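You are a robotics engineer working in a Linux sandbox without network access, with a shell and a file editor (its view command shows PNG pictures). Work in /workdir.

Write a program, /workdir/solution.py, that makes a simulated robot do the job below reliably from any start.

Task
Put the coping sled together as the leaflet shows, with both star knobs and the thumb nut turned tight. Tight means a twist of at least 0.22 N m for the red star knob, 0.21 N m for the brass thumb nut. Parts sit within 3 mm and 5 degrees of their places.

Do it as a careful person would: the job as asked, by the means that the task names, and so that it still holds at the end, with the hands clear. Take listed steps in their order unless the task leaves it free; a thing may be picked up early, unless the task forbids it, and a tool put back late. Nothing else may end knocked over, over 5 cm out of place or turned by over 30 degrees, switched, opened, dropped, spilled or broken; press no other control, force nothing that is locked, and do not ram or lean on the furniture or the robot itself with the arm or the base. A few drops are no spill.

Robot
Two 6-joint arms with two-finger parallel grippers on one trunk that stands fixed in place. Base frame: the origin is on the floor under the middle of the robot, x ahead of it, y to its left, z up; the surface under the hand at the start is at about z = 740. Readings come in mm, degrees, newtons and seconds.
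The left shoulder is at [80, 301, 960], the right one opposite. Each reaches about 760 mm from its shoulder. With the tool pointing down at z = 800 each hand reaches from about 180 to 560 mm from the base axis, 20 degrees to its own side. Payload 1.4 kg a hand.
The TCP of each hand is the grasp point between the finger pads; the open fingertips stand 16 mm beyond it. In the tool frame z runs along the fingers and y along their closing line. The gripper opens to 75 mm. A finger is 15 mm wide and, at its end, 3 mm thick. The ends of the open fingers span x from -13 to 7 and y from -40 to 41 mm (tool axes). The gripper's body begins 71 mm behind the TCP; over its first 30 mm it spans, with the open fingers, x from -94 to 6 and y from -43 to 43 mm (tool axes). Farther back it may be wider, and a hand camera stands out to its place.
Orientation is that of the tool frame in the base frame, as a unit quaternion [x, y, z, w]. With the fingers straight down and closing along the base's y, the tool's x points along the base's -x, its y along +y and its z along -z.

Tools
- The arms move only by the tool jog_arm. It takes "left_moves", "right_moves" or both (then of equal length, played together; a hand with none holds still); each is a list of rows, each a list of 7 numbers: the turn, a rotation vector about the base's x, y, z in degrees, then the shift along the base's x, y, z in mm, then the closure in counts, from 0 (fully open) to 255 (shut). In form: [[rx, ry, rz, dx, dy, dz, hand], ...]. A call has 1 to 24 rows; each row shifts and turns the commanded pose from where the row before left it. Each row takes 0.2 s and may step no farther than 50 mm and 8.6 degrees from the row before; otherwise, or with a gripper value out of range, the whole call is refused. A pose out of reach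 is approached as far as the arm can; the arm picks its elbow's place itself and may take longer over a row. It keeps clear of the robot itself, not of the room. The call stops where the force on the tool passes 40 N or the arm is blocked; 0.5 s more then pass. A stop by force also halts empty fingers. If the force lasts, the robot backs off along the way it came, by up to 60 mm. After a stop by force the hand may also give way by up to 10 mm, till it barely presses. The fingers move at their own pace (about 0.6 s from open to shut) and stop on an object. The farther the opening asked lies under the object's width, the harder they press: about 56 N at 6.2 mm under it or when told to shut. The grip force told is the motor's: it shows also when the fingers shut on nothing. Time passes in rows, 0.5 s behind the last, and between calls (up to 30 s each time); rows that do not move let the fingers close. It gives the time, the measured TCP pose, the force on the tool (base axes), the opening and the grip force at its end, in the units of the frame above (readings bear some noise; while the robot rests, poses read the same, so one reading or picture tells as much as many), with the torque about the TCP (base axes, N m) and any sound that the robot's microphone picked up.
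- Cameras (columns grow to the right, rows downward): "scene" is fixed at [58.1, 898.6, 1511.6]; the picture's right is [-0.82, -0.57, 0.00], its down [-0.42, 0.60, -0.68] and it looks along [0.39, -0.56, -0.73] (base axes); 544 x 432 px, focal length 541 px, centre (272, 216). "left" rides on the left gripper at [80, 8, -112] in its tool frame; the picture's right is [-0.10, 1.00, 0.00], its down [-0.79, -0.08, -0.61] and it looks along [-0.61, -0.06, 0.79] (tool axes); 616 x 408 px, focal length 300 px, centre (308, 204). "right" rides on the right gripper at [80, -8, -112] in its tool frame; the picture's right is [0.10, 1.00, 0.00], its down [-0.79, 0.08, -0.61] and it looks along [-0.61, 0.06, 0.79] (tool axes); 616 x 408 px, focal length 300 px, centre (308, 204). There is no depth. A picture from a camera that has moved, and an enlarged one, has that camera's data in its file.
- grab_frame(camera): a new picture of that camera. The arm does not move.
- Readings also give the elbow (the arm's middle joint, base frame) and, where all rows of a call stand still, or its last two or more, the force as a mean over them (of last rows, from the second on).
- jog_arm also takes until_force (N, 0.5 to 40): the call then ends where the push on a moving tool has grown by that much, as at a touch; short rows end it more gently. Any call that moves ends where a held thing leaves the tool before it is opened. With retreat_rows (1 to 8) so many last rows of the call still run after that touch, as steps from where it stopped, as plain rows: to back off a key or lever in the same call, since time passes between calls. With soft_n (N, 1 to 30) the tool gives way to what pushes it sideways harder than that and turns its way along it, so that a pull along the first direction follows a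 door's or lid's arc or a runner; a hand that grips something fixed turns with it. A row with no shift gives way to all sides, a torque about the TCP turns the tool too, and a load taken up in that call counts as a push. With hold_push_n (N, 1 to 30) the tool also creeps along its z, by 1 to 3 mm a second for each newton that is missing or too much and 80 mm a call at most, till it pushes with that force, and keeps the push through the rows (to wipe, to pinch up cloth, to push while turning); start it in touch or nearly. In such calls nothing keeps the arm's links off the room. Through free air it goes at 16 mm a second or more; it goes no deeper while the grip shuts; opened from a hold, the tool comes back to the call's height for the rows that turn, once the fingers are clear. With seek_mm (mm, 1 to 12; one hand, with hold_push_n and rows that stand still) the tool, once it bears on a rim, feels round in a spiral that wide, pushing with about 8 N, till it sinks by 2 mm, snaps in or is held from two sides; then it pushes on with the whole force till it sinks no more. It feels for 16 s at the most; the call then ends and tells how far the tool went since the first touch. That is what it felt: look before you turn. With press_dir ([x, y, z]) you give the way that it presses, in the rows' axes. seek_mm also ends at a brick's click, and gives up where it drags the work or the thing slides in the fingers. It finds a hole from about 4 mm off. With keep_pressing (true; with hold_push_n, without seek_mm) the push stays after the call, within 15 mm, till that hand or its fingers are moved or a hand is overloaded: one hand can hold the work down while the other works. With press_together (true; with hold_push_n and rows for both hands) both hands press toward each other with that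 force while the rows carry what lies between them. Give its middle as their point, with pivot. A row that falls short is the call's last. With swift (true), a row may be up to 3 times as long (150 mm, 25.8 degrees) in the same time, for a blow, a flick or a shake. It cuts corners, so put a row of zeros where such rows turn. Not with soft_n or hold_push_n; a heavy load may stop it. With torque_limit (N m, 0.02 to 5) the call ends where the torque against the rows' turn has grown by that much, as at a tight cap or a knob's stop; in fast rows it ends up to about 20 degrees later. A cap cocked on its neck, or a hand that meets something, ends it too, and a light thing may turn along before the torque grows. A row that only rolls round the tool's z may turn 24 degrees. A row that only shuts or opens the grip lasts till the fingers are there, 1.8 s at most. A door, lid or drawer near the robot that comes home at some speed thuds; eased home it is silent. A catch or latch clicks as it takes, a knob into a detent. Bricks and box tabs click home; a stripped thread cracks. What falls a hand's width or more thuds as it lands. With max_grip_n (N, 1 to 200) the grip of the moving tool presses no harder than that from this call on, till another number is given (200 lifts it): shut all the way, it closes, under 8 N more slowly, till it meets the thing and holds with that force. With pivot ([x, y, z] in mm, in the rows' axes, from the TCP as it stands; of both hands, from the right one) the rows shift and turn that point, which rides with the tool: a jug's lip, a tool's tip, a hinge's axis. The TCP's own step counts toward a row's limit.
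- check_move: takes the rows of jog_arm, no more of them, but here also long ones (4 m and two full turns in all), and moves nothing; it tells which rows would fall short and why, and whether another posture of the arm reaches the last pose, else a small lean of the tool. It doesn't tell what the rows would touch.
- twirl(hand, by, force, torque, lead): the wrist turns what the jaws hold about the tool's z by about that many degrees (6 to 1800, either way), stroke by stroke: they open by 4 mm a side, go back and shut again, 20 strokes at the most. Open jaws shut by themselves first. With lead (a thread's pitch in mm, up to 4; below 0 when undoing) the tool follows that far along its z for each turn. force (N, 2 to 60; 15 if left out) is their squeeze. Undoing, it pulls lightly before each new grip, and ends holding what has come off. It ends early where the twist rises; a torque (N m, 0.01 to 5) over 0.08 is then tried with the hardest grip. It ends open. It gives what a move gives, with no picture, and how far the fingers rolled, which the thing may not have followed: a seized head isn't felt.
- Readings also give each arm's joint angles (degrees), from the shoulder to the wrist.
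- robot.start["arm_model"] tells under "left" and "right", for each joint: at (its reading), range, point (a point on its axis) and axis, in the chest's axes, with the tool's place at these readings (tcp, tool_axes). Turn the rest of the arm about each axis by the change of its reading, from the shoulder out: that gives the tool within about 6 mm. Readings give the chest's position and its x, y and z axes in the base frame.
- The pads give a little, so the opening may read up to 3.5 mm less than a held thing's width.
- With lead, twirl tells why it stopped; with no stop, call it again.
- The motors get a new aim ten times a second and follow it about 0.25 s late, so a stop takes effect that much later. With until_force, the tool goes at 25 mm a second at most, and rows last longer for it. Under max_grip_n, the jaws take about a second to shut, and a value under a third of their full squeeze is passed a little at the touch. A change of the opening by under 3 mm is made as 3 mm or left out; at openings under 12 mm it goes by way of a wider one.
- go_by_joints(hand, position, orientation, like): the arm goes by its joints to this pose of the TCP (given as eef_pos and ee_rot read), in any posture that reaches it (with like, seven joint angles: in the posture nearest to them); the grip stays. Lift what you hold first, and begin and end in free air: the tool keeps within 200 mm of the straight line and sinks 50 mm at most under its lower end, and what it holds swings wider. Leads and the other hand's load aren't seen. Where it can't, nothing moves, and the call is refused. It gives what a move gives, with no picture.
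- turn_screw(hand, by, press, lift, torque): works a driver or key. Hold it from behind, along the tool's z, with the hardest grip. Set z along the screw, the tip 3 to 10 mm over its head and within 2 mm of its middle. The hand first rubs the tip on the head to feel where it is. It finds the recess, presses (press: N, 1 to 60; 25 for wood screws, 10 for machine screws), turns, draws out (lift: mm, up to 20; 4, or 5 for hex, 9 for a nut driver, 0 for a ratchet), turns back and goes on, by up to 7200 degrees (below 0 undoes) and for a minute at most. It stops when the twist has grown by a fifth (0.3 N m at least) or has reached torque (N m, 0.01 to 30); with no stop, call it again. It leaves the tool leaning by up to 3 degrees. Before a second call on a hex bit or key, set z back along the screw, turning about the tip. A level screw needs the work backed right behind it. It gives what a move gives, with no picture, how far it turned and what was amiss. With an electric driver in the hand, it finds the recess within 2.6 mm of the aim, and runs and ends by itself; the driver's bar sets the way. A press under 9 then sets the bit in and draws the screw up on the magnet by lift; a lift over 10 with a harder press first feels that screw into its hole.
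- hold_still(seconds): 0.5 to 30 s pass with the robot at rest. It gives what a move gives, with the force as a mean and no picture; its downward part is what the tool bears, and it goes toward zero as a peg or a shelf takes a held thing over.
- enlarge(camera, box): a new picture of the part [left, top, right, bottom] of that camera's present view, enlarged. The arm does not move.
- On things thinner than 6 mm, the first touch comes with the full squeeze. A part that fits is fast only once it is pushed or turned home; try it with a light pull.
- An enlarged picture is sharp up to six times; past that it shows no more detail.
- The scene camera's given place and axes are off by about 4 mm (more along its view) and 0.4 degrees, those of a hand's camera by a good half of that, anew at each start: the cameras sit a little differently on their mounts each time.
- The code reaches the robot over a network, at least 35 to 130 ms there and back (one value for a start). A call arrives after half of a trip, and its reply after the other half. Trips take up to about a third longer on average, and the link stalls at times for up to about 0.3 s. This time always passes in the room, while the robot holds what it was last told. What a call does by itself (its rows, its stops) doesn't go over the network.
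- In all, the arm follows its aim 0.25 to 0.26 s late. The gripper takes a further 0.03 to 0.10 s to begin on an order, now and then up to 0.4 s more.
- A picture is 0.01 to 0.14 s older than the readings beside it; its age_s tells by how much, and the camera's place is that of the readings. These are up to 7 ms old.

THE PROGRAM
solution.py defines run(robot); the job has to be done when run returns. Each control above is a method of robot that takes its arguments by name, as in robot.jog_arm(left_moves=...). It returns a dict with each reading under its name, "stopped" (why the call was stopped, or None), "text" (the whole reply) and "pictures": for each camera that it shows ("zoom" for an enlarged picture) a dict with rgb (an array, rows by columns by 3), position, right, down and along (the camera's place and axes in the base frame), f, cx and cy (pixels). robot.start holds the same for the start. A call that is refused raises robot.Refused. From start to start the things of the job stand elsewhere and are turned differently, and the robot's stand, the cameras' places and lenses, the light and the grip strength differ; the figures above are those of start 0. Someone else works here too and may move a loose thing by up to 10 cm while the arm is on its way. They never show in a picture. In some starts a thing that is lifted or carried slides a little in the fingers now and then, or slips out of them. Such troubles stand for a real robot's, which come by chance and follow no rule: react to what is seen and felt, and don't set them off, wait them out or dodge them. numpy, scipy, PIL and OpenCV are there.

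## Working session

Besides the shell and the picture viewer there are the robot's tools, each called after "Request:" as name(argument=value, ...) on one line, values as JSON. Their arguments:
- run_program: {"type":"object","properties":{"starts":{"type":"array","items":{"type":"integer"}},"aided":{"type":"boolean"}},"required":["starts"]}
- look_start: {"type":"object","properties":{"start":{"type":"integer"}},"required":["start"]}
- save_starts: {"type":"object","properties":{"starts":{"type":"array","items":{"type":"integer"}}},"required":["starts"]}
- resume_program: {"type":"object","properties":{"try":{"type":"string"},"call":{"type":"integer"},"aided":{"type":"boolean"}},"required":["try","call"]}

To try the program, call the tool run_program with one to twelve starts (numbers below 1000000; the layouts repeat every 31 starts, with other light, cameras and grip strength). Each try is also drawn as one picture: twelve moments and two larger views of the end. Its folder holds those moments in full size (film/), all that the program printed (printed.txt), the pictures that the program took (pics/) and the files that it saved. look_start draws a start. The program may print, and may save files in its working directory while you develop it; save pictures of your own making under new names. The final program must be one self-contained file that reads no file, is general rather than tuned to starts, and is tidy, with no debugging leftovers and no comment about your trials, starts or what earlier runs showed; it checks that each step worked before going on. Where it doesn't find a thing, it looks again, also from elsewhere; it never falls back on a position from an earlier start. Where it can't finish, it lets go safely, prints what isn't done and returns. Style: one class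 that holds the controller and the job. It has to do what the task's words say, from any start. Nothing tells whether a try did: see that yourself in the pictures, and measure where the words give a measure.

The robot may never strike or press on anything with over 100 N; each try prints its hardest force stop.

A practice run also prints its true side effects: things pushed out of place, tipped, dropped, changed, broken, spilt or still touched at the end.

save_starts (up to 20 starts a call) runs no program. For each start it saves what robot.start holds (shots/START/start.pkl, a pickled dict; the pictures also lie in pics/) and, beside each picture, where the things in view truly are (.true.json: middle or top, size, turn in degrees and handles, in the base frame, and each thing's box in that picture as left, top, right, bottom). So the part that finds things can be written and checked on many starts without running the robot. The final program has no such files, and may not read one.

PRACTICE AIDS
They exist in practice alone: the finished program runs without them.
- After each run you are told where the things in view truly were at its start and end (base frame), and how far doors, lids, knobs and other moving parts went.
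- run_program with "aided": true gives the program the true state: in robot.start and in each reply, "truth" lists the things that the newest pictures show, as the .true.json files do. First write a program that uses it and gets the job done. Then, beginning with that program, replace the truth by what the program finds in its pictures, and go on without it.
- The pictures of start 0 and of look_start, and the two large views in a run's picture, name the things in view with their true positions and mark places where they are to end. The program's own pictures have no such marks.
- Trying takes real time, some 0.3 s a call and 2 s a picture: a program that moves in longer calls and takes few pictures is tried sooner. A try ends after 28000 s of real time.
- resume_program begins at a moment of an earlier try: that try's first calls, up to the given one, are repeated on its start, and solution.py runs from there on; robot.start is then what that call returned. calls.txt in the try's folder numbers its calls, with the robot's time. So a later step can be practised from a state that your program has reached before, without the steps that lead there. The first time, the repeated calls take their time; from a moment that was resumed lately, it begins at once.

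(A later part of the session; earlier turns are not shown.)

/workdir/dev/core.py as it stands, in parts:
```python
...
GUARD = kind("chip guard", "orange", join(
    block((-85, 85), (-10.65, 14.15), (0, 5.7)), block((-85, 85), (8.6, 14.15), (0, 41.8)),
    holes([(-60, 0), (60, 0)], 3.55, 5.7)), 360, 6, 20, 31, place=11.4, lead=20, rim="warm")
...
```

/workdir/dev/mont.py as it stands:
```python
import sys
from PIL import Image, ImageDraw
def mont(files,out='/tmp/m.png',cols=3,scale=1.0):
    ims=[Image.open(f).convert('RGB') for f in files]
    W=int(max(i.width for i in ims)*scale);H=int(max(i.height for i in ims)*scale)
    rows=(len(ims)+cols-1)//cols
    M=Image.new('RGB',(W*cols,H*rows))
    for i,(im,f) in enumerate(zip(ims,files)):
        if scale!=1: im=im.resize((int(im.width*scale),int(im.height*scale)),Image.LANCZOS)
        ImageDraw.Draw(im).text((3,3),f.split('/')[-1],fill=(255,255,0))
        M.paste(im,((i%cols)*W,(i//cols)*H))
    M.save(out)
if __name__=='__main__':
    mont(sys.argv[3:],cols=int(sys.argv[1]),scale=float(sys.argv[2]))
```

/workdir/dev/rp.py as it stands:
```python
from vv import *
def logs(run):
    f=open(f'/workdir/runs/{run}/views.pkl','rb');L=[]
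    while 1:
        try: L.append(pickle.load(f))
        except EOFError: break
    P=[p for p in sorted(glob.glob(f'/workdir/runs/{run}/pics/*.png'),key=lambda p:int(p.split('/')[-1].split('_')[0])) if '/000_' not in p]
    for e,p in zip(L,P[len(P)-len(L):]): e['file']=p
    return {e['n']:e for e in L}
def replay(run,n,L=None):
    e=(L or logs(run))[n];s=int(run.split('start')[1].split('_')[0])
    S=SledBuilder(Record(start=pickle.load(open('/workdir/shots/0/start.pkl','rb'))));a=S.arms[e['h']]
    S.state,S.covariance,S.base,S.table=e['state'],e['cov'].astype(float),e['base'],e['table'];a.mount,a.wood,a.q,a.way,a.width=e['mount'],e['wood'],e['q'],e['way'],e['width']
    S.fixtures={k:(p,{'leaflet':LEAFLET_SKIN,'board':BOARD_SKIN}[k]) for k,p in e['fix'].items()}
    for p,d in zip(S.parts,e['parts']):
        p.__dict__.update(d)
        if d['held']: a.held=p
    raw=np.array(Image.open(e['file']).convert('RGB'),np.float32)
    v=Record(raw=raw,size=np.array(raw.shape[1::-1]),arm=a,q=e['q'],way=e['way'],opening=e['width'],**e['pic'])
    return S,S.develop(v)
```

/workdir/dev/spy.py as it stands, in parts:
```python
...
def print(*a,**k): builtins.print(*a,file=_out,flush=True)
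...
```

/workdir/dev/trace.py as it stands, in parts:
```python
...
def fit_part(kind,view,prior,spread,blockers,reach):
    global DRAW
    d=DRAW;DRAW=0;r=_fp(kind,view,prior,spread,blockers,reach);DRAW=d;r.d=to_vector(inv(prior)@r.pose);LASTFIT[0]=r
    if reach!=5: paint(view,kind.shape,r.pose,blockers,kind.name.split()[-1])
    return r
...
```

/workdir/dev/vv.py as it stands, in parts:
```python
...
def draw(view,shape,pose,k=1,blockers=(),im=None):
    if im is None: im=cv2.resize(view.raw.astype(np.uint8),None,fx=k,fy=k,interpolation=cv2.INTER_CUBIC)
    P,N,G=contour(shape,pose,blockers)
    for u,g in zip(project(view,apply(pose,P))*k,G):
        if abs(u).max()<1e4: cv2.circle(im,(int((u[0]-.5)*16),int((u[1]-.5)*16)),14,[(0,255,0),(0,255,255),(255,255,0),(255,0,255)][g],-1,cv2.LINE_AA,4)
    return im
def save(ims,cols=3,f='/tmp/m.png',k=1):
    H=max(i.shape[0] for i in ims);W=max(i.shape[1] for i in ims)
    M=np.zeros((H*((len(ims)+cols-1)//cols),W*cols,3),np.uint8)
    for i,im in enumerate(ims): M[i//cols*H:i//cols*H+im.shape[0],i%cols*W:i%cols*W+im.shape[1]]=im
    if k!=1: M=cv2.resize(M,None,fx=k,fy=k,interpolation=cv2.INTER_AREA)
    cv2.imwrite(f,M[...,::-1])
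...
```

```bash
cd /workdir/runs && sed -n '2,44p' 020_start1/log.txt | cut -c1-130; echo; grep -v 'want\|measure_' 020_start15/log.txt | tail -n +2| cut -c1-130
```

```text
[36 44s] plan chip guard ('left', 15, np.int64(0), np.float64(2.6), True, array([465.8 , 209.71, 752.  ]), -33)
[40 57s] measure_loose sh 1.00/1.00 n 266 d [-0.5 -0.9 -0.1 -1.2  0.3  1.5]
[42 60s] measure_loose sh 0.92/1.00 n 209 d [ 0.3  0.   0.1 -2.5  0.8  3.1]
[45 62s] measure_held True w 5.3 sh 0.98/1.00 n 119 d [ 0.2  0.   0.1 -0.2  0.4  0.1]
[50 64s] measure_held True w 5.3 sh 1.00/1.00 n 164 d [ 0.1 -0.1  0.  -0.   0.   0.2]
[52 70s] measure_held True w 5.3 sh 1.00/1.00 n 118 d [-0.2 -0.4  0.1 -0.7  0.3  2.1]
[54 70s] misfit z12 [  0.2  -1.    0.1   2.2  -2.1 -28.7] | sh 0.98/1.00 n 149 d [-0.1 -0.2  0.2 -0.  -0.6  1.1]
[57 72s] misfit z23 [-0.1 -0.2 -0.1  0.9 -0.8 -4.9] | sh 0.92/0.91 n 131 d [-0.1 -0.   0.   0.  -0.7  0.2]
    want [ 0.   -0.24  0.   -0.75 -0.18  0.  ] got [ 0.06 -0.21  0.06 -0.34 -0.33 -0.08]
[60 73s] misfit z23 [-0.  -0.1 -0.1 -0.1 -0.3 -5. ] | sh 0.92/0.96 n 130 d [ 0.  -0.1  0.   0.5  0.1  0.4]
    want [ 0.   -0.24  0.   -0.52  0.    0.  ] got [ 0.07 -0.09  0.11 -0.11  0.    0.01]
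[63 74s] misfit z23 [ 0.  -0.  -0.  -0.3 -0.2 -5.2] | sh 0.93/1.00 n 131 d [ 0.1 -0.   0.1  0.2  0.3  0.3]
    want [ 0.   -0.22  0.   -0.49  0.    0.  ] got [ 0.01 -0.11  0.13 -1.11 -0.   -0.04]
[66 76s] misfit z23 [ 0.2  1.  -0.  -5.3  1.  -6.3] | sh 0.94/0.96 n 93 d [ 0.1  0.   0.1 -0.3  0.3  0.2]
    want [ 0.   -0.14  0.    0.52  0.    0.  ] got [ 0.01 -0.04  0.04  0.99 -0.04 -0.02]
[69 77s] misfit z23 [ 0.   0.1 -0.1 -0.3 -0.2 -6.1] | sh 0.92/0.96 n 130 d [ 0.1 -0.1  0.1  0.6  0.4 -0.1]
    want [ 0.    0.    0.   -0.57  0.    0.  ] got [ 0.09  0.02  0.07 -0.42 -0.   -0.  ]
[72 79s] misfit z23 [ 0.1  0.5 -0.  -2.7  0.5 -6.2] | sh 0.97/0.92 n 95 d [ 0.   0.1  0.1 -0.5 -0.2 -0.2]
[72 79s] aim 0.8801401861667404
[75 81s] misfit z24 [ 0.1  0.4 -0.  -2.8  0.6 -4.6] | sh 0.95/0.92 n 93 d [-0.   0.2  0.1 -0.8 -0.3 -0.4]
[76 82s] lower to 2 got 16.1 F [ 1.6 -0.7 12.6]
[78 82s] misfit z24 [ 0.1  0.5 -0.  -2.9  0.7 -4.6] | sh 0.93/0.96 n 91 d [-0.   0.1  0.  -0.6 -0.1 -0.5]
[81 84s] misfit z23 [  0.1   0.2  -0.   -2.3   0.5 -10.5] | sh 0.97/1.00 n 98 d [ 0.1 -0.1 -0.   0.2 -0.1  0.5]
    want [ 0.    0.54  0.   -0.56  0.    0.  ] got [ 0.06  0.64  0.09 -1.34 -0.    0.01]
[84 86s] misfit z23 [ 0.1  0.7 -0.  -5.8  1.2 -6.6] | sh 0.81/0.50 n 82 d [ 0.  -0.1 -0.  -0.2 -0.3  0.6]
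    want [0.   0.   0.   0.61 0.   0.  ] got [-0.01 -0.07 -0.01  0.37  0.02  0.02]
[87 87s] misfit z23 [ 0.1  0.4 -0.  -4.2  0.8 -6.6] | sh 0.95/0.96 n 94 d [ 0.  -0.1 -0.1  0.1 -0.1  0.2]
    want [0.   0.   0.   0.25 0.   0.  ] got [-0.03 -0.06  0.07  0.01  0.03  0.  ]
[90 89s] misfit z23 [ 0.1  0.3 -0.  -3.7  0.5 -6.5] | sh 0.95/0.96 n 95 d [-0.  -0.  -0.   0.1 -0.2 -0.1]
[90 89s] aim 0.924567482530714
[93 90s] misfit z24 [ 0.1  0.2 -0.  -3.3  0.6 -4.8] | sh 0.96/0.96 n 96 d [-0.   0.  -0.  -0.  -0.  -0.1]
[94 92s] lower to 2 got 16.3 F [ 2.9 -1.6 12.7]
[96 92s] misfit z24 [ 0.1  0.5 -0.1 -4.2  0.7 -4.6] | sh 0.95/0.96 n 94 d [-0.   0.1 -0.1 -0.5 -0.2 -0.5]
[99 94s] misfit z23 [ -0.   -0.2  -0.1  -1.5  -0.1 -11.7] | sh 0.88/0.96 n 131 d [-0.  -0.1 -0.   0.4 -0.2  0.2]
    want [ 0.    0.73  0.   -0.86  0.    0.  ] got [-0.03  0.59  0.12 -1.31  0.01  0.05]
[102 95s] misfit z23 [ 0.1  0.5 -0.1 -5.6  1.  -8.8] | sh 0.96/0.96 n 97 d [-0.  -0.  -0.1 -0.3 -0.   0.4]
    want [0.   0.22 0.   0.34 0.   0.  ] got [ 0.06  0.25  0.03  0.85 -0.06 -0.01]
[105 97s] misfit z23 [-0.1 -0.8 -0.   0.2 -0.4 -6.4] | sh 0.93/0.96 n 135 d [ 0.  -0.1 -0.1  0.4 -0.2  0. ]
    want [ 0.    0.    0.   -0.74  0.    0.  ] got [ 0.02 -0.07 -0.   -0.67  0.01  0.03]
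[108 98s] misfit z23 [-0.  -0.3 -0.1 -2.2  0.2 -6.4] | sh 0.94/0.96 n 92 d [ 0.  -0.  -0.1 -0.1 -0.2  0.2]
    want [ 0.    0.    0.   -0.19  0.    0.  ] got [ 0.03 -0.02  0.01 -0.08 -0.    0.01]
[111 100s] misfit z23 [-0.  -0.3 -0.  -2.3  0.2 -6.5] | sh 0.97/1.00 n 95 d [-0.  -0.  -0.1 -0.1 -0.1 -0.1]
    want [ 0.    0.    0.   -0.18  0.    0.  ] got [ 0.02 -0.03  0.02 -0.08 -0.   -0.05]

[36 42s] plan chip guard ('left', 15, np.int64(0), np.float64(2.5), True, array([516.6, 273.1, 752. ]), -81)
[54 65s] misfit z12 [ -0.3  -0.9   0.8   3.    1.8 -29.1] | sh 0.98/1.00 n 158 d [ 0.2 -0.2  0.2  0.7 -1.4  0.8]
[57 67s] misfit z23 [-0.  -0.3  0.2 -1.   1.4 -7.1] | sh 0.89/0.96 n 109 d [ 0.1 -0.1  0.   0.6 -0.3  0.2]
[60 69s] misfit z23 [-0.6 -0.2 -0.3 -1.5 -0.1 -6.1] | sh 0.98/1.00 n 103 d [ 0.1 -0.2 -0.   0.9  0.5  1. ]
[63 70s] misfit z23 [-0.6 -0.1 -0.4 -2.1 -0.2 -6.5] | sh 0.95/0.96 n 100 d [ 0.  -0.2 -0.1  1.4 -0.1  0.6]
[66 72s] misfit z23 [-0.6  0.2  0.3 -3.3 -0.3 -7. ] | sh 0.97/1.00 n 102 d [-0.1 -0.1 -0.   1.  -0.6 -0. ]
[69 73s] misfit z23 [-0.6  0.1 -0.2 -3.1 -0.2 -7.1] | sh 0.95/0.96 n 100 d [-0.  -0.2 -0.1  1.1 -0.  -0.1]
[69 73s] aim 0.9349236635797633
[72 74s] misfit z24 [-0.5 -0.4 -0.2 -1.9  0.2 -2.9] | sh 0.95/0.96 n 99 d [ 0.  -0.1  0.1  0.1  0.1 -0.1]
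[73 76s] lower to 2 got 14.5 F [ 8.2 -1.1 11.8]
[75 76s] misfit z24 [-0.3 -0.2 -0.2 -2.2  0.6 -2.8] | sh 0.97/0.96 n 101 d [ 0.   0.   0.1 -0.9  0.6 -0.6]
[78 78s] misfit z23 [-0.3 -0.4 -0.2 -3.1  0.5 -8.9] | sh 0.96/1.00 n 103 d [ 0.1 -0.   0.1 -0.3  0.3  0.7]
[81 79s] misfit z23 [-0.3 -0.9  0.1 -1.2  0.3 -3.9] | sh 0.96/1.00 n 99 d [ 0.  -0.   0.   0.1  0.1  0.5]
[84 80s] misfit z23 [-0.3 -0.8  0.4 -1.5  0.1 -4. ] | sh 0.96/1.00 n 99 d [ 0.1 -0.1  0.1  0.1  0.3  0.8]
[84 80s] aim 0.530498247698082
[87 82s] misfit z24 [-0.4 -1.6  0.4 -0.3 -0.5  4.2] | sh 0.80/1.00 n 100 d [-0.1 -0.2  0.1  0.8 -1.1 -0.2]
[88 84s] lower to 2 got 2.8 F [11.5 -0.2 -1.6]
[89 85s] lower to -4 got 1.7 F [ 8.7 -0.3  4.8]
[91 85s] misfit z12 [-0.3 -0.3 -0.1 -0.3  0.1 -2.2] | sh 0.95/0.95 n 94 d [-0.  -0.1  0.  -0.2 -0.1 -0.5]
[94 88s] plan fence block ('left', 15, np.int64(180), np.float64(3.8), True, array([430.33, 355.54, 752.  ]), -171)
[111 102s] misfit z12 [  0.4   0.4  -0.2   0.1   1.7 -85.7] | sh 1.00/1.00 n 96 d [ 0.1  0.3 -0.1 -2.1  1.3  0.3]
[114 104s] misfit z74 [-0.   0.1 -0.3  0.3 -0.1 -6.7] | sh 1.00/1.00 n 91 d [-0.1  0.2 -0.1 -0.7 -0.4 -0.2]
[117 105s] misfit z74 [-0.1  0.5 -0.3 -1.4 -0.3 -6.8] | sh 1.00/1.00 n 90 d [-0.1  0.1 -0.  -0.8 -0.1 -0.3]
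[120 107s] misfit z74 [-0.2  0.9 -0.3 -3.1 -0.5 -7. ] | sh 1.00/1.00 n 89 d [-0.1  0.1 -0.  -0.5 -0.  -0.1]
[120 107s] aim 1.133886483642357
[123 108s] misfit z75 [ 0.1 -0.7 -0.3  0.6  0.1  3.6] | sh 0.91/1.00 n 88 d [-0.   0.1  0.  -0.4  0.   0.1]
[124 110s] lower to 53 got 53.7 F [ 0.6 -0.4  3.8]
[128 116s] lower to -4 got 0.5 F [1.2 0.7 8.1]
[130 116s] misfit z12 [ 0.1  0.  -0.3  0.7  0.4 -1. ] | sh 1.00/1.00 n 97 d [ 0.1  0.1 -0.3  0.3  1.1 -0.9]
[133 120s] plan fence block ('left', 15, np.int64(0), np.float64(2.6), True, array([445.18, 261.71, 752.  ]), 9)
[150 132s] misfit z12 [ -0.2  -1.    0.2   6.1   2.5 -76.9] | sh 0.94/0.97 n 92 d [ 0.1  0.1  0.1 -0.5  0.4 -0. ]
[153 134s] misfit z74 [ 0.1  0.3  0.1 -2.4  2.2 -9.2] | sh 0.97/0.97 n 91 d [-0.1  0.2  0.1 -0.8 -0.6  0.2]
[156 135s] misfit z74 [-0.2  0.1  0.  -2.6  1.  -6.2] | sh 0.98/0.98 n 95 d [-0.   0.1  0.1  0.1 -0.3  0. ]
[159 136s] misfit z74 [-0.2  0.2  0.  -2.7  0.8 -6.2] | sh 0.98/0.98 n 96 d [-0.   0.1  0.1  0.2 -0.2 -0.2]
[159 136s] aim 0.9683067424946611
[162 138s] misfit z75 [-0.4 -1.1  0.1  0.6  0.4  3. ] | sh 0.97/0.98 n 107 d [ 0.1  0.1  0.1 -0.2  0.2  0.2]
[163 140s] lower to 53 got 54.2 F [ 7.5 -2.6 -1.2]
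[165 143s] lower to -4 got 41.6 F [-2.3  0.2 14.4]
[167 143s] misfit z12 [  0.1   0.1   0.2  -1.1   0.7 -42.3] | sh 0.89/0.85 n 107 d [-0.   0.2  0.1 -0.6  0.3 -1.1]
thread_on failed
```

```bash
cd /workdir/runs && ls 020_start1/f00[45]* | tr '\n' ' '; grep -o '"name": "orange chip guard[^}]*' ../shots/1/pics/*scene.true.json; cd 020_start1; python3 ../../dev/mont.py 3 0.8 f0042* f0047* f0050* f0052* f0078* ../020_start15/f0167* pics/$(ls pics | grep zoom.png | sed -n 7p)  pics/$(ls pics | grep zoom.png | sed -n 8p) ../020_start15/film/$(ls ../020_start15/film | tail -1); ls ../020_start15/film
```

```text
020_start1/f0040_guard.jpg 020_start1/f0042_guard.jpg 020_start1/f0050_base.jpg 020_start1/f0054_base.jpg 020_start1/f0057_base.jpg "name": "orange chip guard", "centre": [500.0, 433.0, 761.0], "size": [170.0, 25.0, 42.0], "yaw": 102.0, "tilt": 0, "foot_top_z": [740.0, 782.0], "box": [152, 251, 192, 342]
00_0s.png
01_13s.png
02_28s.png
03_42s.png
04_56s.png
05_67s.png
06_78s.png
07_91s.png
08_102s.png
09_115s.png
10_129s.png
11_143s.pngTraceback (most recent call last):
  File "/workdir/runs/020_start1/../../dev/mont.py", line 14, in <module>
    mont(sys.argv[3:],cols=int(sys.argv[1]),scale=float(sys.argv[2]))
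    ~~~~^^^^^^^^^^^^^^^^^^^^^^^^^^^^^^^^^^^^^^^^^^^^^^^^^^^^^^^^^^^^^
  File "/workdir/runs/020_start1/../../dev/mont.py", line 4, in mont
    ims=[Image.open(f).convert('RGB') for f in files]
         ~~~~~~~~~~^^^
    fp = builtins.open(filename, "rb")
FileNotFoundError: [Errno 2] No such file or directory: 'f0047*'
```

View /tmp/m.png

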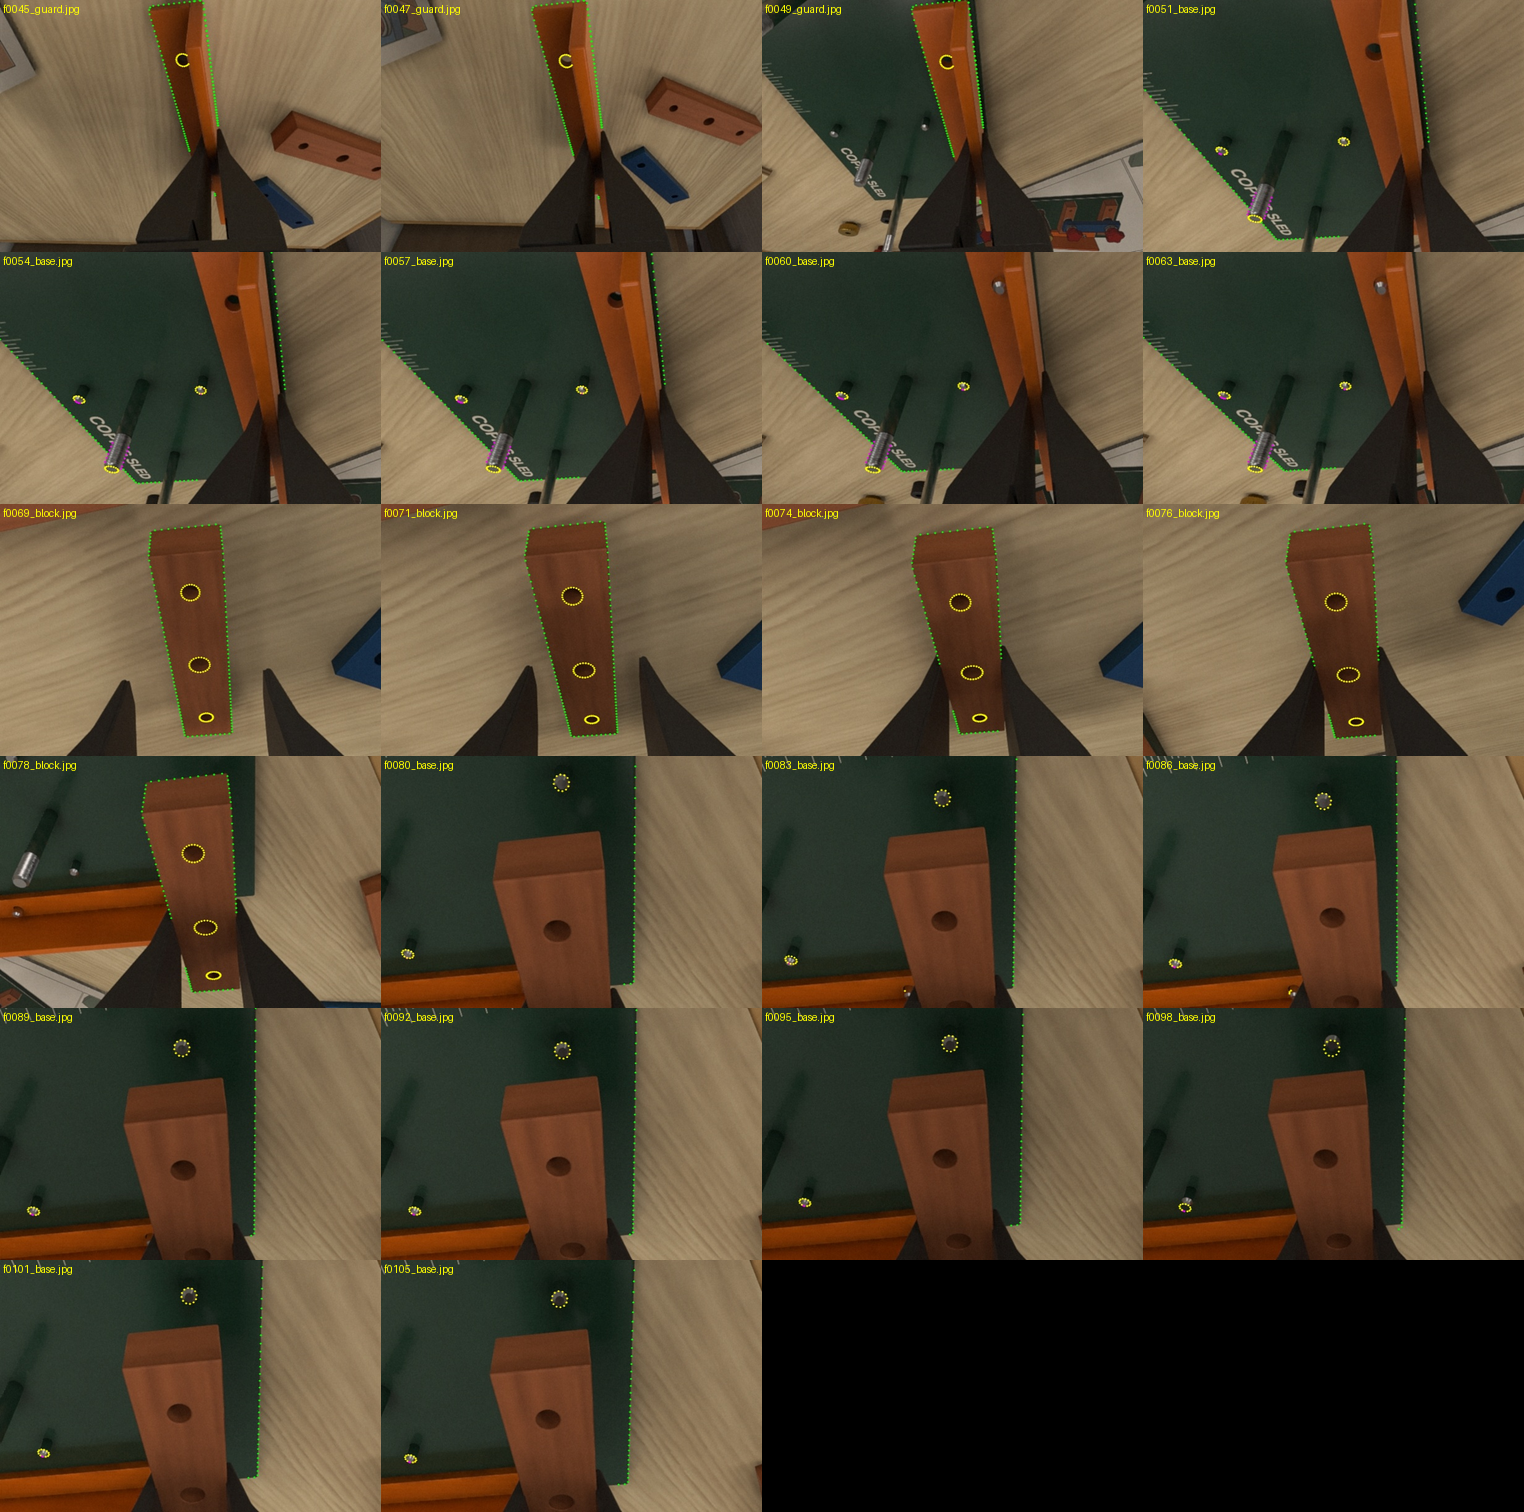

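```bash
cd /workdir/dev && sed -i "s/    if reach!=5: paint/    if spread[2,2]!=64: paint/" trace.py && cat > r1.py <<'E'
from rp import *
ims=[];run='020_start1';L=logs(run)
S2,_=replay(run,53,L);P=S2.parts[0].in_camera
S3,_=replay(run,52,L);P0=S3.parts[0].in_camera
for n,p in ((48,P0),(49,P0),(50,P0),(52,P)):
    S,v=replay(run,n,L);ims.append(draw(v,GUARD.shape,p,1,v.fingers));print(v.f)
S,v=replay('020_start15',166);ims.append(v.raw.astype(np.uint8))
ims.append(cv2.resize(np.array(Image.open('/workdir/runs/020_start15/film/11_143s.png').convert('RGB')),(616,408)))
save(ims,3,k=.85)
E
python3 r1.py
```

```text
619.7
912.8
1247.8
389.6
```

View /tmp/m.png

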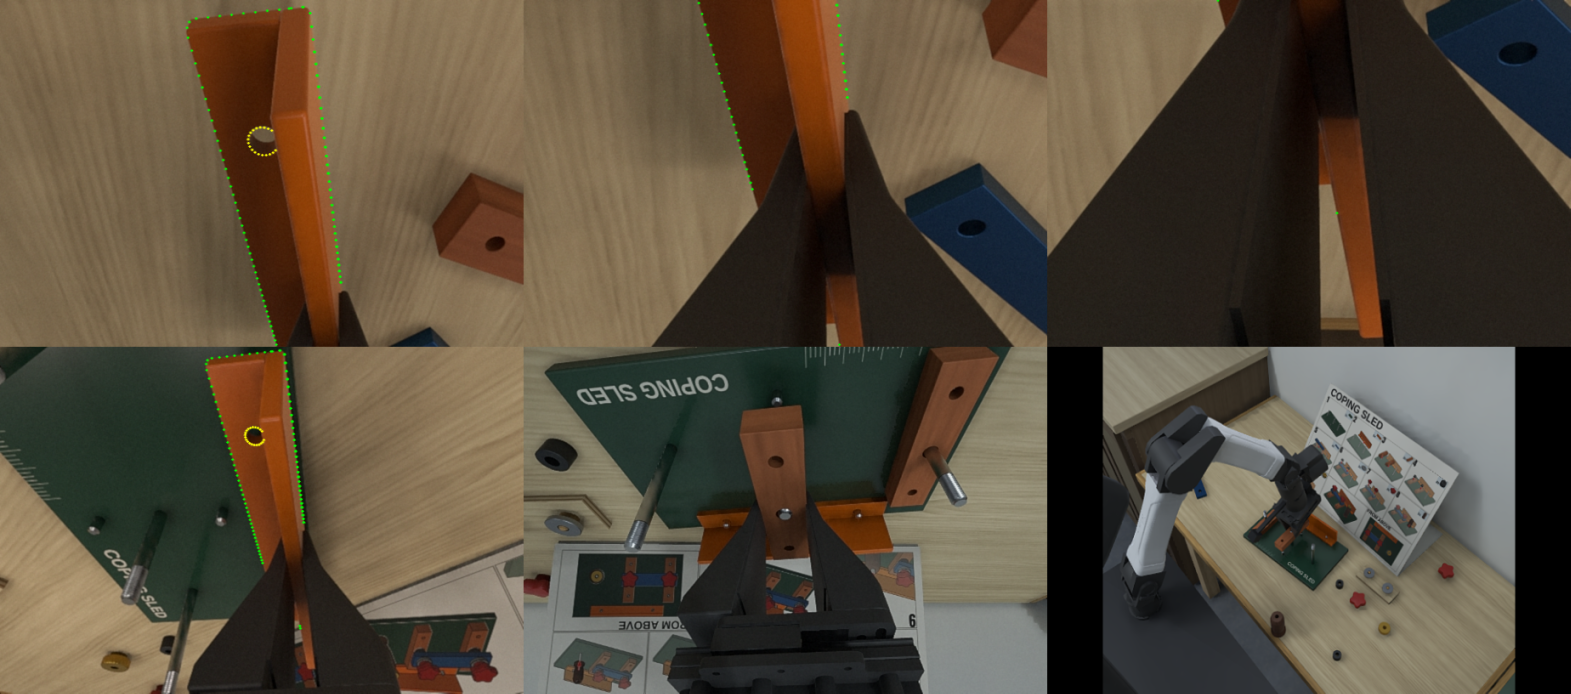

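```bash
cd /workdir && cat > solution.py <<'E'
def run(robot):
    r=robot.hold_still(seconds=0.5);print(r['left_eef_pos'],r['left_mean force'])
    r=robot.jog_arm(left_moves=[[0,0,0,0,0,0,255]]*2,hold_push_n=8,seek_mm=3,press_dir=[0,0,-1])
    print(r['text'][:700])
E
tail -3 runs/020_start15/calls.txt
```

```text
165 142.6 s jog_arm
166 142.7 s grab_frame
167 142.7 s enlarge
```

Request:
resume_program(try="020_start15", call=167)

```text
start 15: the program ran to its end; ended at 161 s after 2 calls; force stops 0; side effects: cs fence1 is still touched; picture: runs/021_start15/film.png
truly, at the start (base frame, mm): green sled base middle [456.0, 262.0, 787.0], turned -81.0 degrees; cherry fence block middle [302.0, 207.0, 749.0], turned 24.0 degrees; black spacer middle [334.0, -30.0, 747.0], turned 47.0 degrees; thick steel washer middle [535.0, 62.0, 759.0], turned -86.0 degrees; cherry fence block middle [350.0, 485.0, 749.0], turned 111.0 degrees; black spacer middle [462.0, 95.0, 747.0], turned -161.0 degrees; thick steel washer middle [539.0, 2.0, 759.0], turned -86.0 degrees; blue clamp bar middle [373.0, 625.0, 745.0], turned 72.0 degrees; walnut grip middle [272.0, 109.0, 775.0], turned -17.0 degrees; orange chip guard middle [537.0, 514.0, 761.0], turned -9.0 degrees; red star knob middle [463.0, 31.0, 752.0], turned -53.0 degrees; red star knob middle [689.0, -65.0, 752.0], turned -67.0 degrees; brass thumb nut middle [461.0, -60.0, 748.0], turned 143.0 degrees; leaflet middle [683.0, 224.0, 873.0], turned -89.0 degrees; peg board middle [537.0, 32.0, 751.0], turned -86.0 degrees
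truly, at the end (base frame, mm): green sled base middle [456.0, 262.0, 787.0], turned -81.0 degrees; cherry fence block middle [430.0, 354.0, 761.0], turned 99.0 degrees; black spacer middle [334.0, -30.0, 747.0], turned 47.0 degrees; thick steel washer middle [535.0, 62.0, 759.0], turned -86.0 degrees; cherry fence block middle [445.0, 260.0, 802.0], turned 100.0 degrees; black spacer middle [462.0, 95.0, 747.0], turned -161.0 degrees; thick steel washer middle [539.0, 2.0, 759.0], turned -86.0 degrees; blue clamp bar middle [373.0, 625.0, 745.0], turned 72.0 degrees; walnut grip middle [272.0, 109.0, 775.0], turned -17.0 degrees; orange chip guard middle [517.0, 271.0, 773.0], turned -81.0 degrees; red star knob middle [463.0, 31.0, 752.0], turned -53.0 degrees; red star knob middle [689.0, -65.0, 752.0], turned -67.0 degrees; brass thumb nut middle [461.0, -60.0, 748.0], turned 143.0 degrees; leaflet middle [683.0, 224.0, 873.0], turned -89.0 degrees; peg board middle [537.0, 32.0, 751.0], turned -86.0 degrees; red rosette middle [215.0, -710.0, 753.0], turned 180.0 degrees
[443.5, 260.3, 812.9] [-1.83, -0.16, 14.35]
clock: 160.6
left_eef_pos: [443.7, 260.7, 813.2]
left_ee_rot: [-0.075, 0.988, 0.012, 0.136]
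left_contact_force: [-3.3, -1.8, 10.3]
left_mean force: [-2.84, 0.03, 11.21]
left_torque: [0.04, 0.05, 0.1]
left_width: 24.9
left_gripper_force: 55.0
left_joint angles: [6.0, 29.4, 0.0, 106.2, 29.1, 94.1, 14.0]
left_elbow: [209.0, 284.1, 1189.9]
right_eef_pos: [247.1, -489.9, 975.9]
right_ee_rot: [0.334, 0.942, -0.024, 0.018]
right_contact_force: [-0.4, 1.0, 0.1]
right_mean force: [-0.84, 1.16, 0.04]
right_torque: [0.07, -0.02, -0.02]
right_width: 75.0
right_gripper_force: 0.1
right_joint angles: [-43.6, 5.5, 0.0, 99.4, 72.0, 91.7, -4.6]
right_elbow: [93.0, -330.9, 1223.0]
left joints allow a turn abo
```

```bash
cd /workdir && wc -l src/*.py dev/*.py && cat src/a_geom.py src/b_shape.py
```

```text
   184 src/a_geom.py
   127 src/b_shape.py
   258 src/c_vis.py
   147 src/d_models.py
   149 src/m_motion.py
   109 src/n_sight.py
    77 src/o_plan.py
   104 src/p_survey.py
    76 src/q_grasp.py
   202 src/r_handle.py
    71 dev/b1.py
    52 dev/b2.py
    19 dev/b3.py
     6 dev/build.py
    35 dev/c1.py
  1433 dev/core.py
    25 dev/d1.py
    14 dev/d2.py
     5 dev/data.py
     4 dev/ed.py
    19 dev/f3.py
    22 dev/fing.py
    16 dev/fing2.py
    15 dev/g1.py
    14 dev/g2.py
    25 dev/g3.py
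    14 dev/g4.py
    11 dev/g5.py
    28 dev/g6.py
    27 dev/g7.py
     9 dev/g8.py
    14 dev/g9.py
    11 dev/k1.py
    32 dev/k2.py
     5 dev/k3.py
    12 dev/k4.py
    13 dev/k5.py
    56 dev/kin.py
    21 dev/lag.py
    14 dev/lay.py
    56 dev/meas.py
    24 dev/meas1.py
    14 dev/mont.py
     9 dev/p1.py
     9 dev/r1.py
    20 dev/rp.py
    12 dev/s1.py
    17 dev/s2.py
    24 dev/s3.py
    16 dev/s4.py
    11 dev/s5.py
    19 dev/spy.py
    27 dev/t10.py
    29 dev/t11.py
    27 dev/t12.py
    56 dev/t14.py
    41 dev/t15.py
    16 dev/t16.py
    44 dev/trace.py
    12 dev/tru.py
    64 dev/vv.py
     4 dev/w.py
  4026 total
"""Assembles the coping sled with two soft arms, guided by the cameras on the hands.

Lengths are in mm and angles in degrees; a pose is a 4 x 4 matrix.
"""
from itertools import product

import cv2
import numpy as np
from scipy import ndimage
from scipy.spatial import ConvexHull, cKDTree
from scipy.spatial.transform import Rotation

norm = np.linalg.norm
inv = np.linalg.inv
TABLE = 740.0


class Record:
    """A bundle of named values."""

    def __init__(self, **values):
        self.__dict__.update(values)


# ---------------------------------------------------------------- poses

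def shift(x, y=None, z=0.0):
    pose = np.eye(4)
    pose[:3, 3] = x if y is None else (x, y, z)
    return pose


def turn(axis, angle):
    c, s = np.cos(np.radians(angle)), np.sin(np.radians(angle))
    i, j = {"x": (1, 2), "y": (2, 0), "z": (0, 1)}[axis]
    pose = np.eye(4)
    pose[i, i], pose[i, j], pose[j, i], pose[j, j] = c, -s, s, c
    return pose


def from_vector(v):
    """Pose of [rotation vector, shift]."""
    pose = shift(v[3:])
    pose[:3, :3] = cv2.Rodrigues(np.radians(np.asarray(v[:3], float)))[0]
    return pose


def to_vector(pose):
    return np.r_[Rotation.from_matrix(pose[:3, :3]).as_rotvec(degrees=True), pose[:3, 3]]


def apply(pose, points):
    return np.asarray(points, float) @ pose[:3, :3].T + pose[:3, 3]


def gap(a, b):
    """The turn and the shift, in base axes, that take pose a to pose b."""
    return np.r_[to_vector(b @ inv(a))[:3], b[:3, 3] - a[:3, 3]]


def on_table(x, y, yaw=0.0, z=0.0):
    return shift(x, y, TABLE + z) @ turn("z", yaw)


def yaw_of(pose):
    return np.degrees(np.arctan2(pose[1, 0] - pose[0, 1], pose[0, 0] + pose[1, 1]))


def lean_of(pose):
    return np.degrees(np.arccos(np.clip(pose[2, 2], -1, 1)))


def levelled(pose):
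    return shift(pose[:3, 3]) @ turn("z", yaw_of(pose))


def apart(a, b):
    """The distance between two poses along the table."""
    return norm(a[:2, 3] - b[:2, 3])


def wrap(angle, period=360.0):
    return (angle + period / 2) % period - period / 2


def unit(v):
    return v / np.maximum(norm(v, axis=-1, keepdims=True), 1e-9)


def between(a, b, share):
    """The pose that share of the way from a to b."""
    step = to_vector(inv(a) @ b)
    return a @ from_vector(step * share)


# ---------------------------------------------------------------- arm kinematics

SIDE = {"left": 1, "right": -1}
DOWN = turn("y", 180)
WRIST_TO_TCP = np.array([44.0, 0.0, 166.3])
UPPER_ARM, FOREARM = 264.0, np.hypot(245.0, 60.0)
ELBOW_BEND = np.degrees(np.arctan2(60.0, 245.0))
JOINT_LOW = np.array([-110.0, -20, 22, -85, -80, -115])
JOINT_HIGH = np.array([110.0, 112, 160, 85, 80, 115])
LEAD_ROOM = 2.5
FRICTION = np.array([0.42, 1.75, 0.95, 1.05, 1.05, 0.85])
# An arm's errors: six joint offsets, six joints' play, two sags, and the lean and shift of its root.
ERROR_MEAN = np.array([0, 0.8, 0, 0, 0, 0, 0.19, 0.08, 0.04, 0.11, 0.18, 0.11, 0.2, 1.3, 0, -1, 0, 0, 0])
ERROR_SPREAD = np.array([0.4, 0.5, 1.2, 2.5, 2.5, 3, *[0.04] * 6, 0.3, 0.4, 0.2, 0.3, 20, 20, 20])


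def joint_frames(root, q):
    """Frames of the six joints (swing, shoulder, elbow, pitch, roll, spin) and of the tool."""
    frames = [root @ turn("z", q[0])]
    for offset, axis, angle in (((20, 0, 0), "y", q[1]), ((0, 0, UPPER_ARM), "y", q[2] - 90),
                                ((245, 0, 60), "y", q[3] - 90), ((0, 0, -74), "x", q[4]),
                                ((0, 0, 0), "z", q[5])):
        frames.append(frames[-1] @ shift(*offset) @ turn(axis, angle))
    return frames + [frames[-1] @ DOWN @ shift(WRIST_TO_TCP)]


def forward(root, q):
    return joint_frames(root, q)[-1]


def inverse(root, pose):
    """Joint angles for a tool pose, elbow up; None beyond the arm's length."""
    pose = inv(root) @ pose
    wrist = apply(pose, -WRIST_TO_TCP)
    swing = np.degrees(np.arctan2(wrist[1], wrist[0]))
    m = turn("z", -swing) @ pose @ DOWN
    pitch = np.arctan2(m[0, 2], m[2, 2])
    roll, spin = np.degrees([np.arcsin(np.clip(-m[1, 2], -1, 1)), np.arctan2(m[1, 0], m[1, 1])])
    out, up = np.hypot(*wrist[:2]) - 20 + 74 * np.sin(pitch), wrist[2] + 74 * np.cos(pitch)
    cosine = (out ** 2 + up ** 2 - UPPER_ARM ** 2 - FOREARM ** 2) / (2 * UPPER_ARM * FOREARM)
    if abs(cosine) > 1:
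        return None
    bend = np.arccos(cosine)
    lift = np.degrees(np.arctan2(out, up) - np.arctan2(FOREARM * np.sin(bend), UPPER_ARM + FOREARM * cosine))
    elbow = np.degrees(bend) + ELBOW_BEND
    return np.array([swing, lift, elbow, np.degrees(pitch) + 180 - lift - elbow, roll, spin])


def jacobian(root, q):
    """The tool's turn (degrees) and shift (mm) in base axes for one degree of each joint."""
    frames = joint_frames(root, q)
    axes = np.array([frame[:3, axis] for frame, axis in zip(frames, (2, 1, 1, 1, 0, 2))])
    levers = frames[-1][:3, 3] - np.array([frame[:3, 3] for frame in frames[:6]])
    return np.vstack([axes.T, np.radians(np.cross(axes, levers)).T])


def tool_pose(point, yaw, tilt=0.0):
    """Fingers down at a point; tilt swings the fingertips forward, away from the camera."""
    return shift(point) @ turn("z", yaw) @ turn("y", -tilt) @ DOWN


def tool_reading(reply, hand):
    pose = shift(reply[hand + "_eef_pos"])
    pose[:3, :3] = Rotation.from_quat(reply[hand + "_ee_rot"]).as_matrix()
    return pose


def refine(root, q, pose, doubt=0.04):
    """Joint angles that agree best with both the rounded joint readings and the pose reading."""
    rates = jacobian(root, q) / 0.05
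    return q + np.linalg.solve(rates.T @ rates + np.eye(6) / doubt ** 2, rates.T @ gap(forward(root, q), pose) / 0.05)


def weight_on_joints(q):
    """How the arm's weight on the shoulder and on the wrist's pitch differs from the usual."""
    return np.sin(np.radians(q[1])) - 0.7, np.sin(np.radians(q[1] + q[2] + q[3])) - 0.26


def timed(root, path, pace):
    """Joint angles for each row along a path, with a gentle start and end."""
    path = np.vstack([np.linspace(a, b, int(np.abs(b - a).max() / 8) + 1, endpoint=False)
                      for a, b in zip(path, path[1:])] + [path[-1]])
    poses = [forward(root, q) for q in path]
    steps = np.array([gap(a, b) for a, b in zip(poses, poses[1:])])
    rows = np.r_[0, np.cumsum(np.maximum(norm(steps[:, :3], axis=1) / 7.5, norm(steps[:, 3:], axis=1) / 42) + 1e-6)]
    count = int(rows[-1] / pace + min(2.5, 1 + 3 * rows[-1] / pace))
    speed = np.minimum(1, np.minimum(np.arange(count) + 1, count - np.arange(count) - 0.4) / 2.0)
    times = np.cumsum(speed) / speed.sum() * rows[-1]
    return np.array([np.interp(times, rows, joint) for joint in path.T]).T


# ---------------------------------------------------------------- shapes

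# Edges are: the outline of a coloured body, the rim of a coloured face, the rim of a hole, the outline of bare metal.
OUTLINE, FACE, HOLE, METAL = range(4)


def ring(radius, z, count=24, centre=(0.0, 0.0)):
    a = np.arange(count) * 2 * np.pi / count
    return np.c_[centre[0] + radius * np.cos(a), centre[1] + radius * np.sin(a), np.full(count, z)]


def solid(points):
    """A convex body, as its corners and its planes."""
    points = np.asarray(points, float)
    faces = ConvexHull(points)
    return Record(points=points[faces.vertices], planes=np.unique(faces.equations.round(4), axis=0))


def moved(bodies, pose):
    """Copies of convex bodies at a pose."""
    return [Record(points=apply(pose, body.points), planes=body.planes @ inv(pose)) for body in bodies]


def piece(edges=(), rings=(), solids=()):
    """Edges: point, tangent, the two faces' normals, group. Rings: centre, radius, normal, group."""
    return Record(edges=np.array(edges, float).reshape(-1, 13), rings=np.array(rings, float).reshape(-1, 7),
                  solids=list(solids))


def join(*pieces):
    return piece(np.vstack([p.edges for p in pieces]), np.vstack([p.rings for p in pieces]),
                 [s for p in pieces for s in p.solids])


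def line(a, b, normal_1, normal_2, step):
    count = int(norm(b - a) / step + 0.3)
    return [[*(a + (b - a) * (i + 0.5) / count), *unit(b - a), *normal_1, *normal_2, OUTLINE] for i in range(count)]


def circle(centre, radius, z, normal_1, normal_2, group, count=48):
    """The two normals are given as (radial, upward)."""
    rows = []
    for c, s, _ in ring(1, 0, count):
        normals = [unit(np.array([n[0] * c, n[0] * s, n[1]])) for n in (normal_1, normal_2)]
        rows.append([centre[0] + radius * c, centre[1] + radius * s, z, -s, c, 0, *normals[0], *normals[1], group])
    return rows


def hull(points, step=2.5):
    """A convex body with flat faces."""
    points, edges = np.array(points, float), []
    faces = ConvexHull(points)
    for i, corners in enumerate(faces.simplices):
        for k, j in enumerate(faces.neighbors[i]):
            if j > i and norm(faces.equations[i] - faces.equations[j]) > 1e-3:
                edges += line(*points[np.delete(corners, k)], faces.equations[i, :3], faces.equations[j, :3], step)
    return piece(edges, solids=[solid(points)])


def block(x, y, z, chamfer=0.0, step=2.5):
    """A box between the limits x, y and z."""
    corners = np.array([(a, b, c) for a in x for b in y for c in z], float)
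    inward = np.sign(corners.mean(0) - corners) * chamfer
    return hull(np.vstack([corners + inward * (1 - axis) for axis in np.eye(3)]), step)


def lathe(profile, centre=(0.0, 0.0), group=OUTLINE, count=48, step=1.5, splits=()):
    """A round body from its (radius, z) profile, bottom to top; convex between the split indices."""
    profile = np.array(profile, float)
    slopes = np.diff(profile, axis=0)
    normals = np.vstack([[0, -1], unit(np.c_[slopes[:, 1], -slopes[:, 0]]), [0, 1]])
    edges, rings = [], []
    for i, (radius, z) in enumerate(profile):
        if normals[i, 0] * normals[i + 1, 1] - normals[i, 1] * normals[i + 1, 0] > 0:
            edges += circle(centre, radius, z, normals[i], normals[i + 1], group, count)
    for start, slope, normal in zip(profile, slopes, normals[1:]):
        n = int(norm(slope) / step)
        for radius, z in start + np.outer((np.arange(n) + 0.5) / max(n, 1), slope):
            rings.append([*centre, z, radius, *normal, group])
    cuts = [0, *splits, len(profile) - 1]
    solids = [solid(np.vstack([ring(r, z, 16, centre) for r, z in profile[a:b + 1]])) for a, b in zip(cuts, cuts[1:])]
    return piece(edges, rings, solids)


def holes(centres, radius, z, count=24):
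    return piece([row for centre in centres for row in circle(centre, radius, z, (0, 1), (-1, 0), HOLE, count)])


def star(profile, depth, lobes=5, count=100):
    """A body whose (radius, z) profile swells and shrinks by a depth from lobe to lobe."""
    profile, a = np.array(profile, float), np.arange(count) * 2 * np.pi / count
    slopes = np.diff(profile, axis=0)
    normals = np.vstack([[0, -1], unit(np.c_[slopes[:, 1], -slopes[:, 0]]), [0, 1]])
    levels = [ring(radius + depth * np.cos(lobes * a), z, count) for radius, z in profile]
    edges = []
    for points, below, above in zip(levels, normals, normals[1:]):
        along = unit(np.roll(points, -1, 0) - np.roll(points, 1, 0))
        out = np.cross(along, (0, 0, 1))
        edges.append(np.c_[points, along, out * below[0] + (0, 0, below[1]), out * above[0] + (0, 0, above[1]),
                           np.full(count, OUTLINE)])
    axis = [(0, 0, profile[0, 1]), (0, 0, profile[-1, 1])]
    span = np.arange(-count // lobes // 2, count // lobes // 2 + 1, 2)
    return piece(np.vstack(edges), solids=[solid(np.vstack([axis] + [level[span + k] for level in levels]))
                                           for k in range(0, count, count // lobes)])


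def skin(bodies, step=4.0):
    """Points spread over the faces of convex bodies."""
    points = []
    for body in bodies:
        for a, b, c in body.points[ConvexHull(body.points).simplices]:
            n = int(max(norm(b - a), norm(c - a), norm(c - b)) / step) + 1
            i, j = np.triu_indices(n + 1)
            points.append(a + np.outer(i, b - c) / n + np.outer(j, c - a) / n)
    points = np.vstack(points)
    return points[np.unique((points / step).round(), axis=0, return_index=True)[1]]


def distance(points, bodies, limit=40.0):
    """How near some points come to convex bodies, up to a limit; negative inside them."""
    for body in bodies:
        near = points[((points > body.points.min(0) - limit) & (points < body.points.max(0) + limit)).all(1)]
        if len(near):
            limit = min(limit, (near @ body.planes[:, :3].T + body.planes[:, 3]).max(1).min())
    return limit
```

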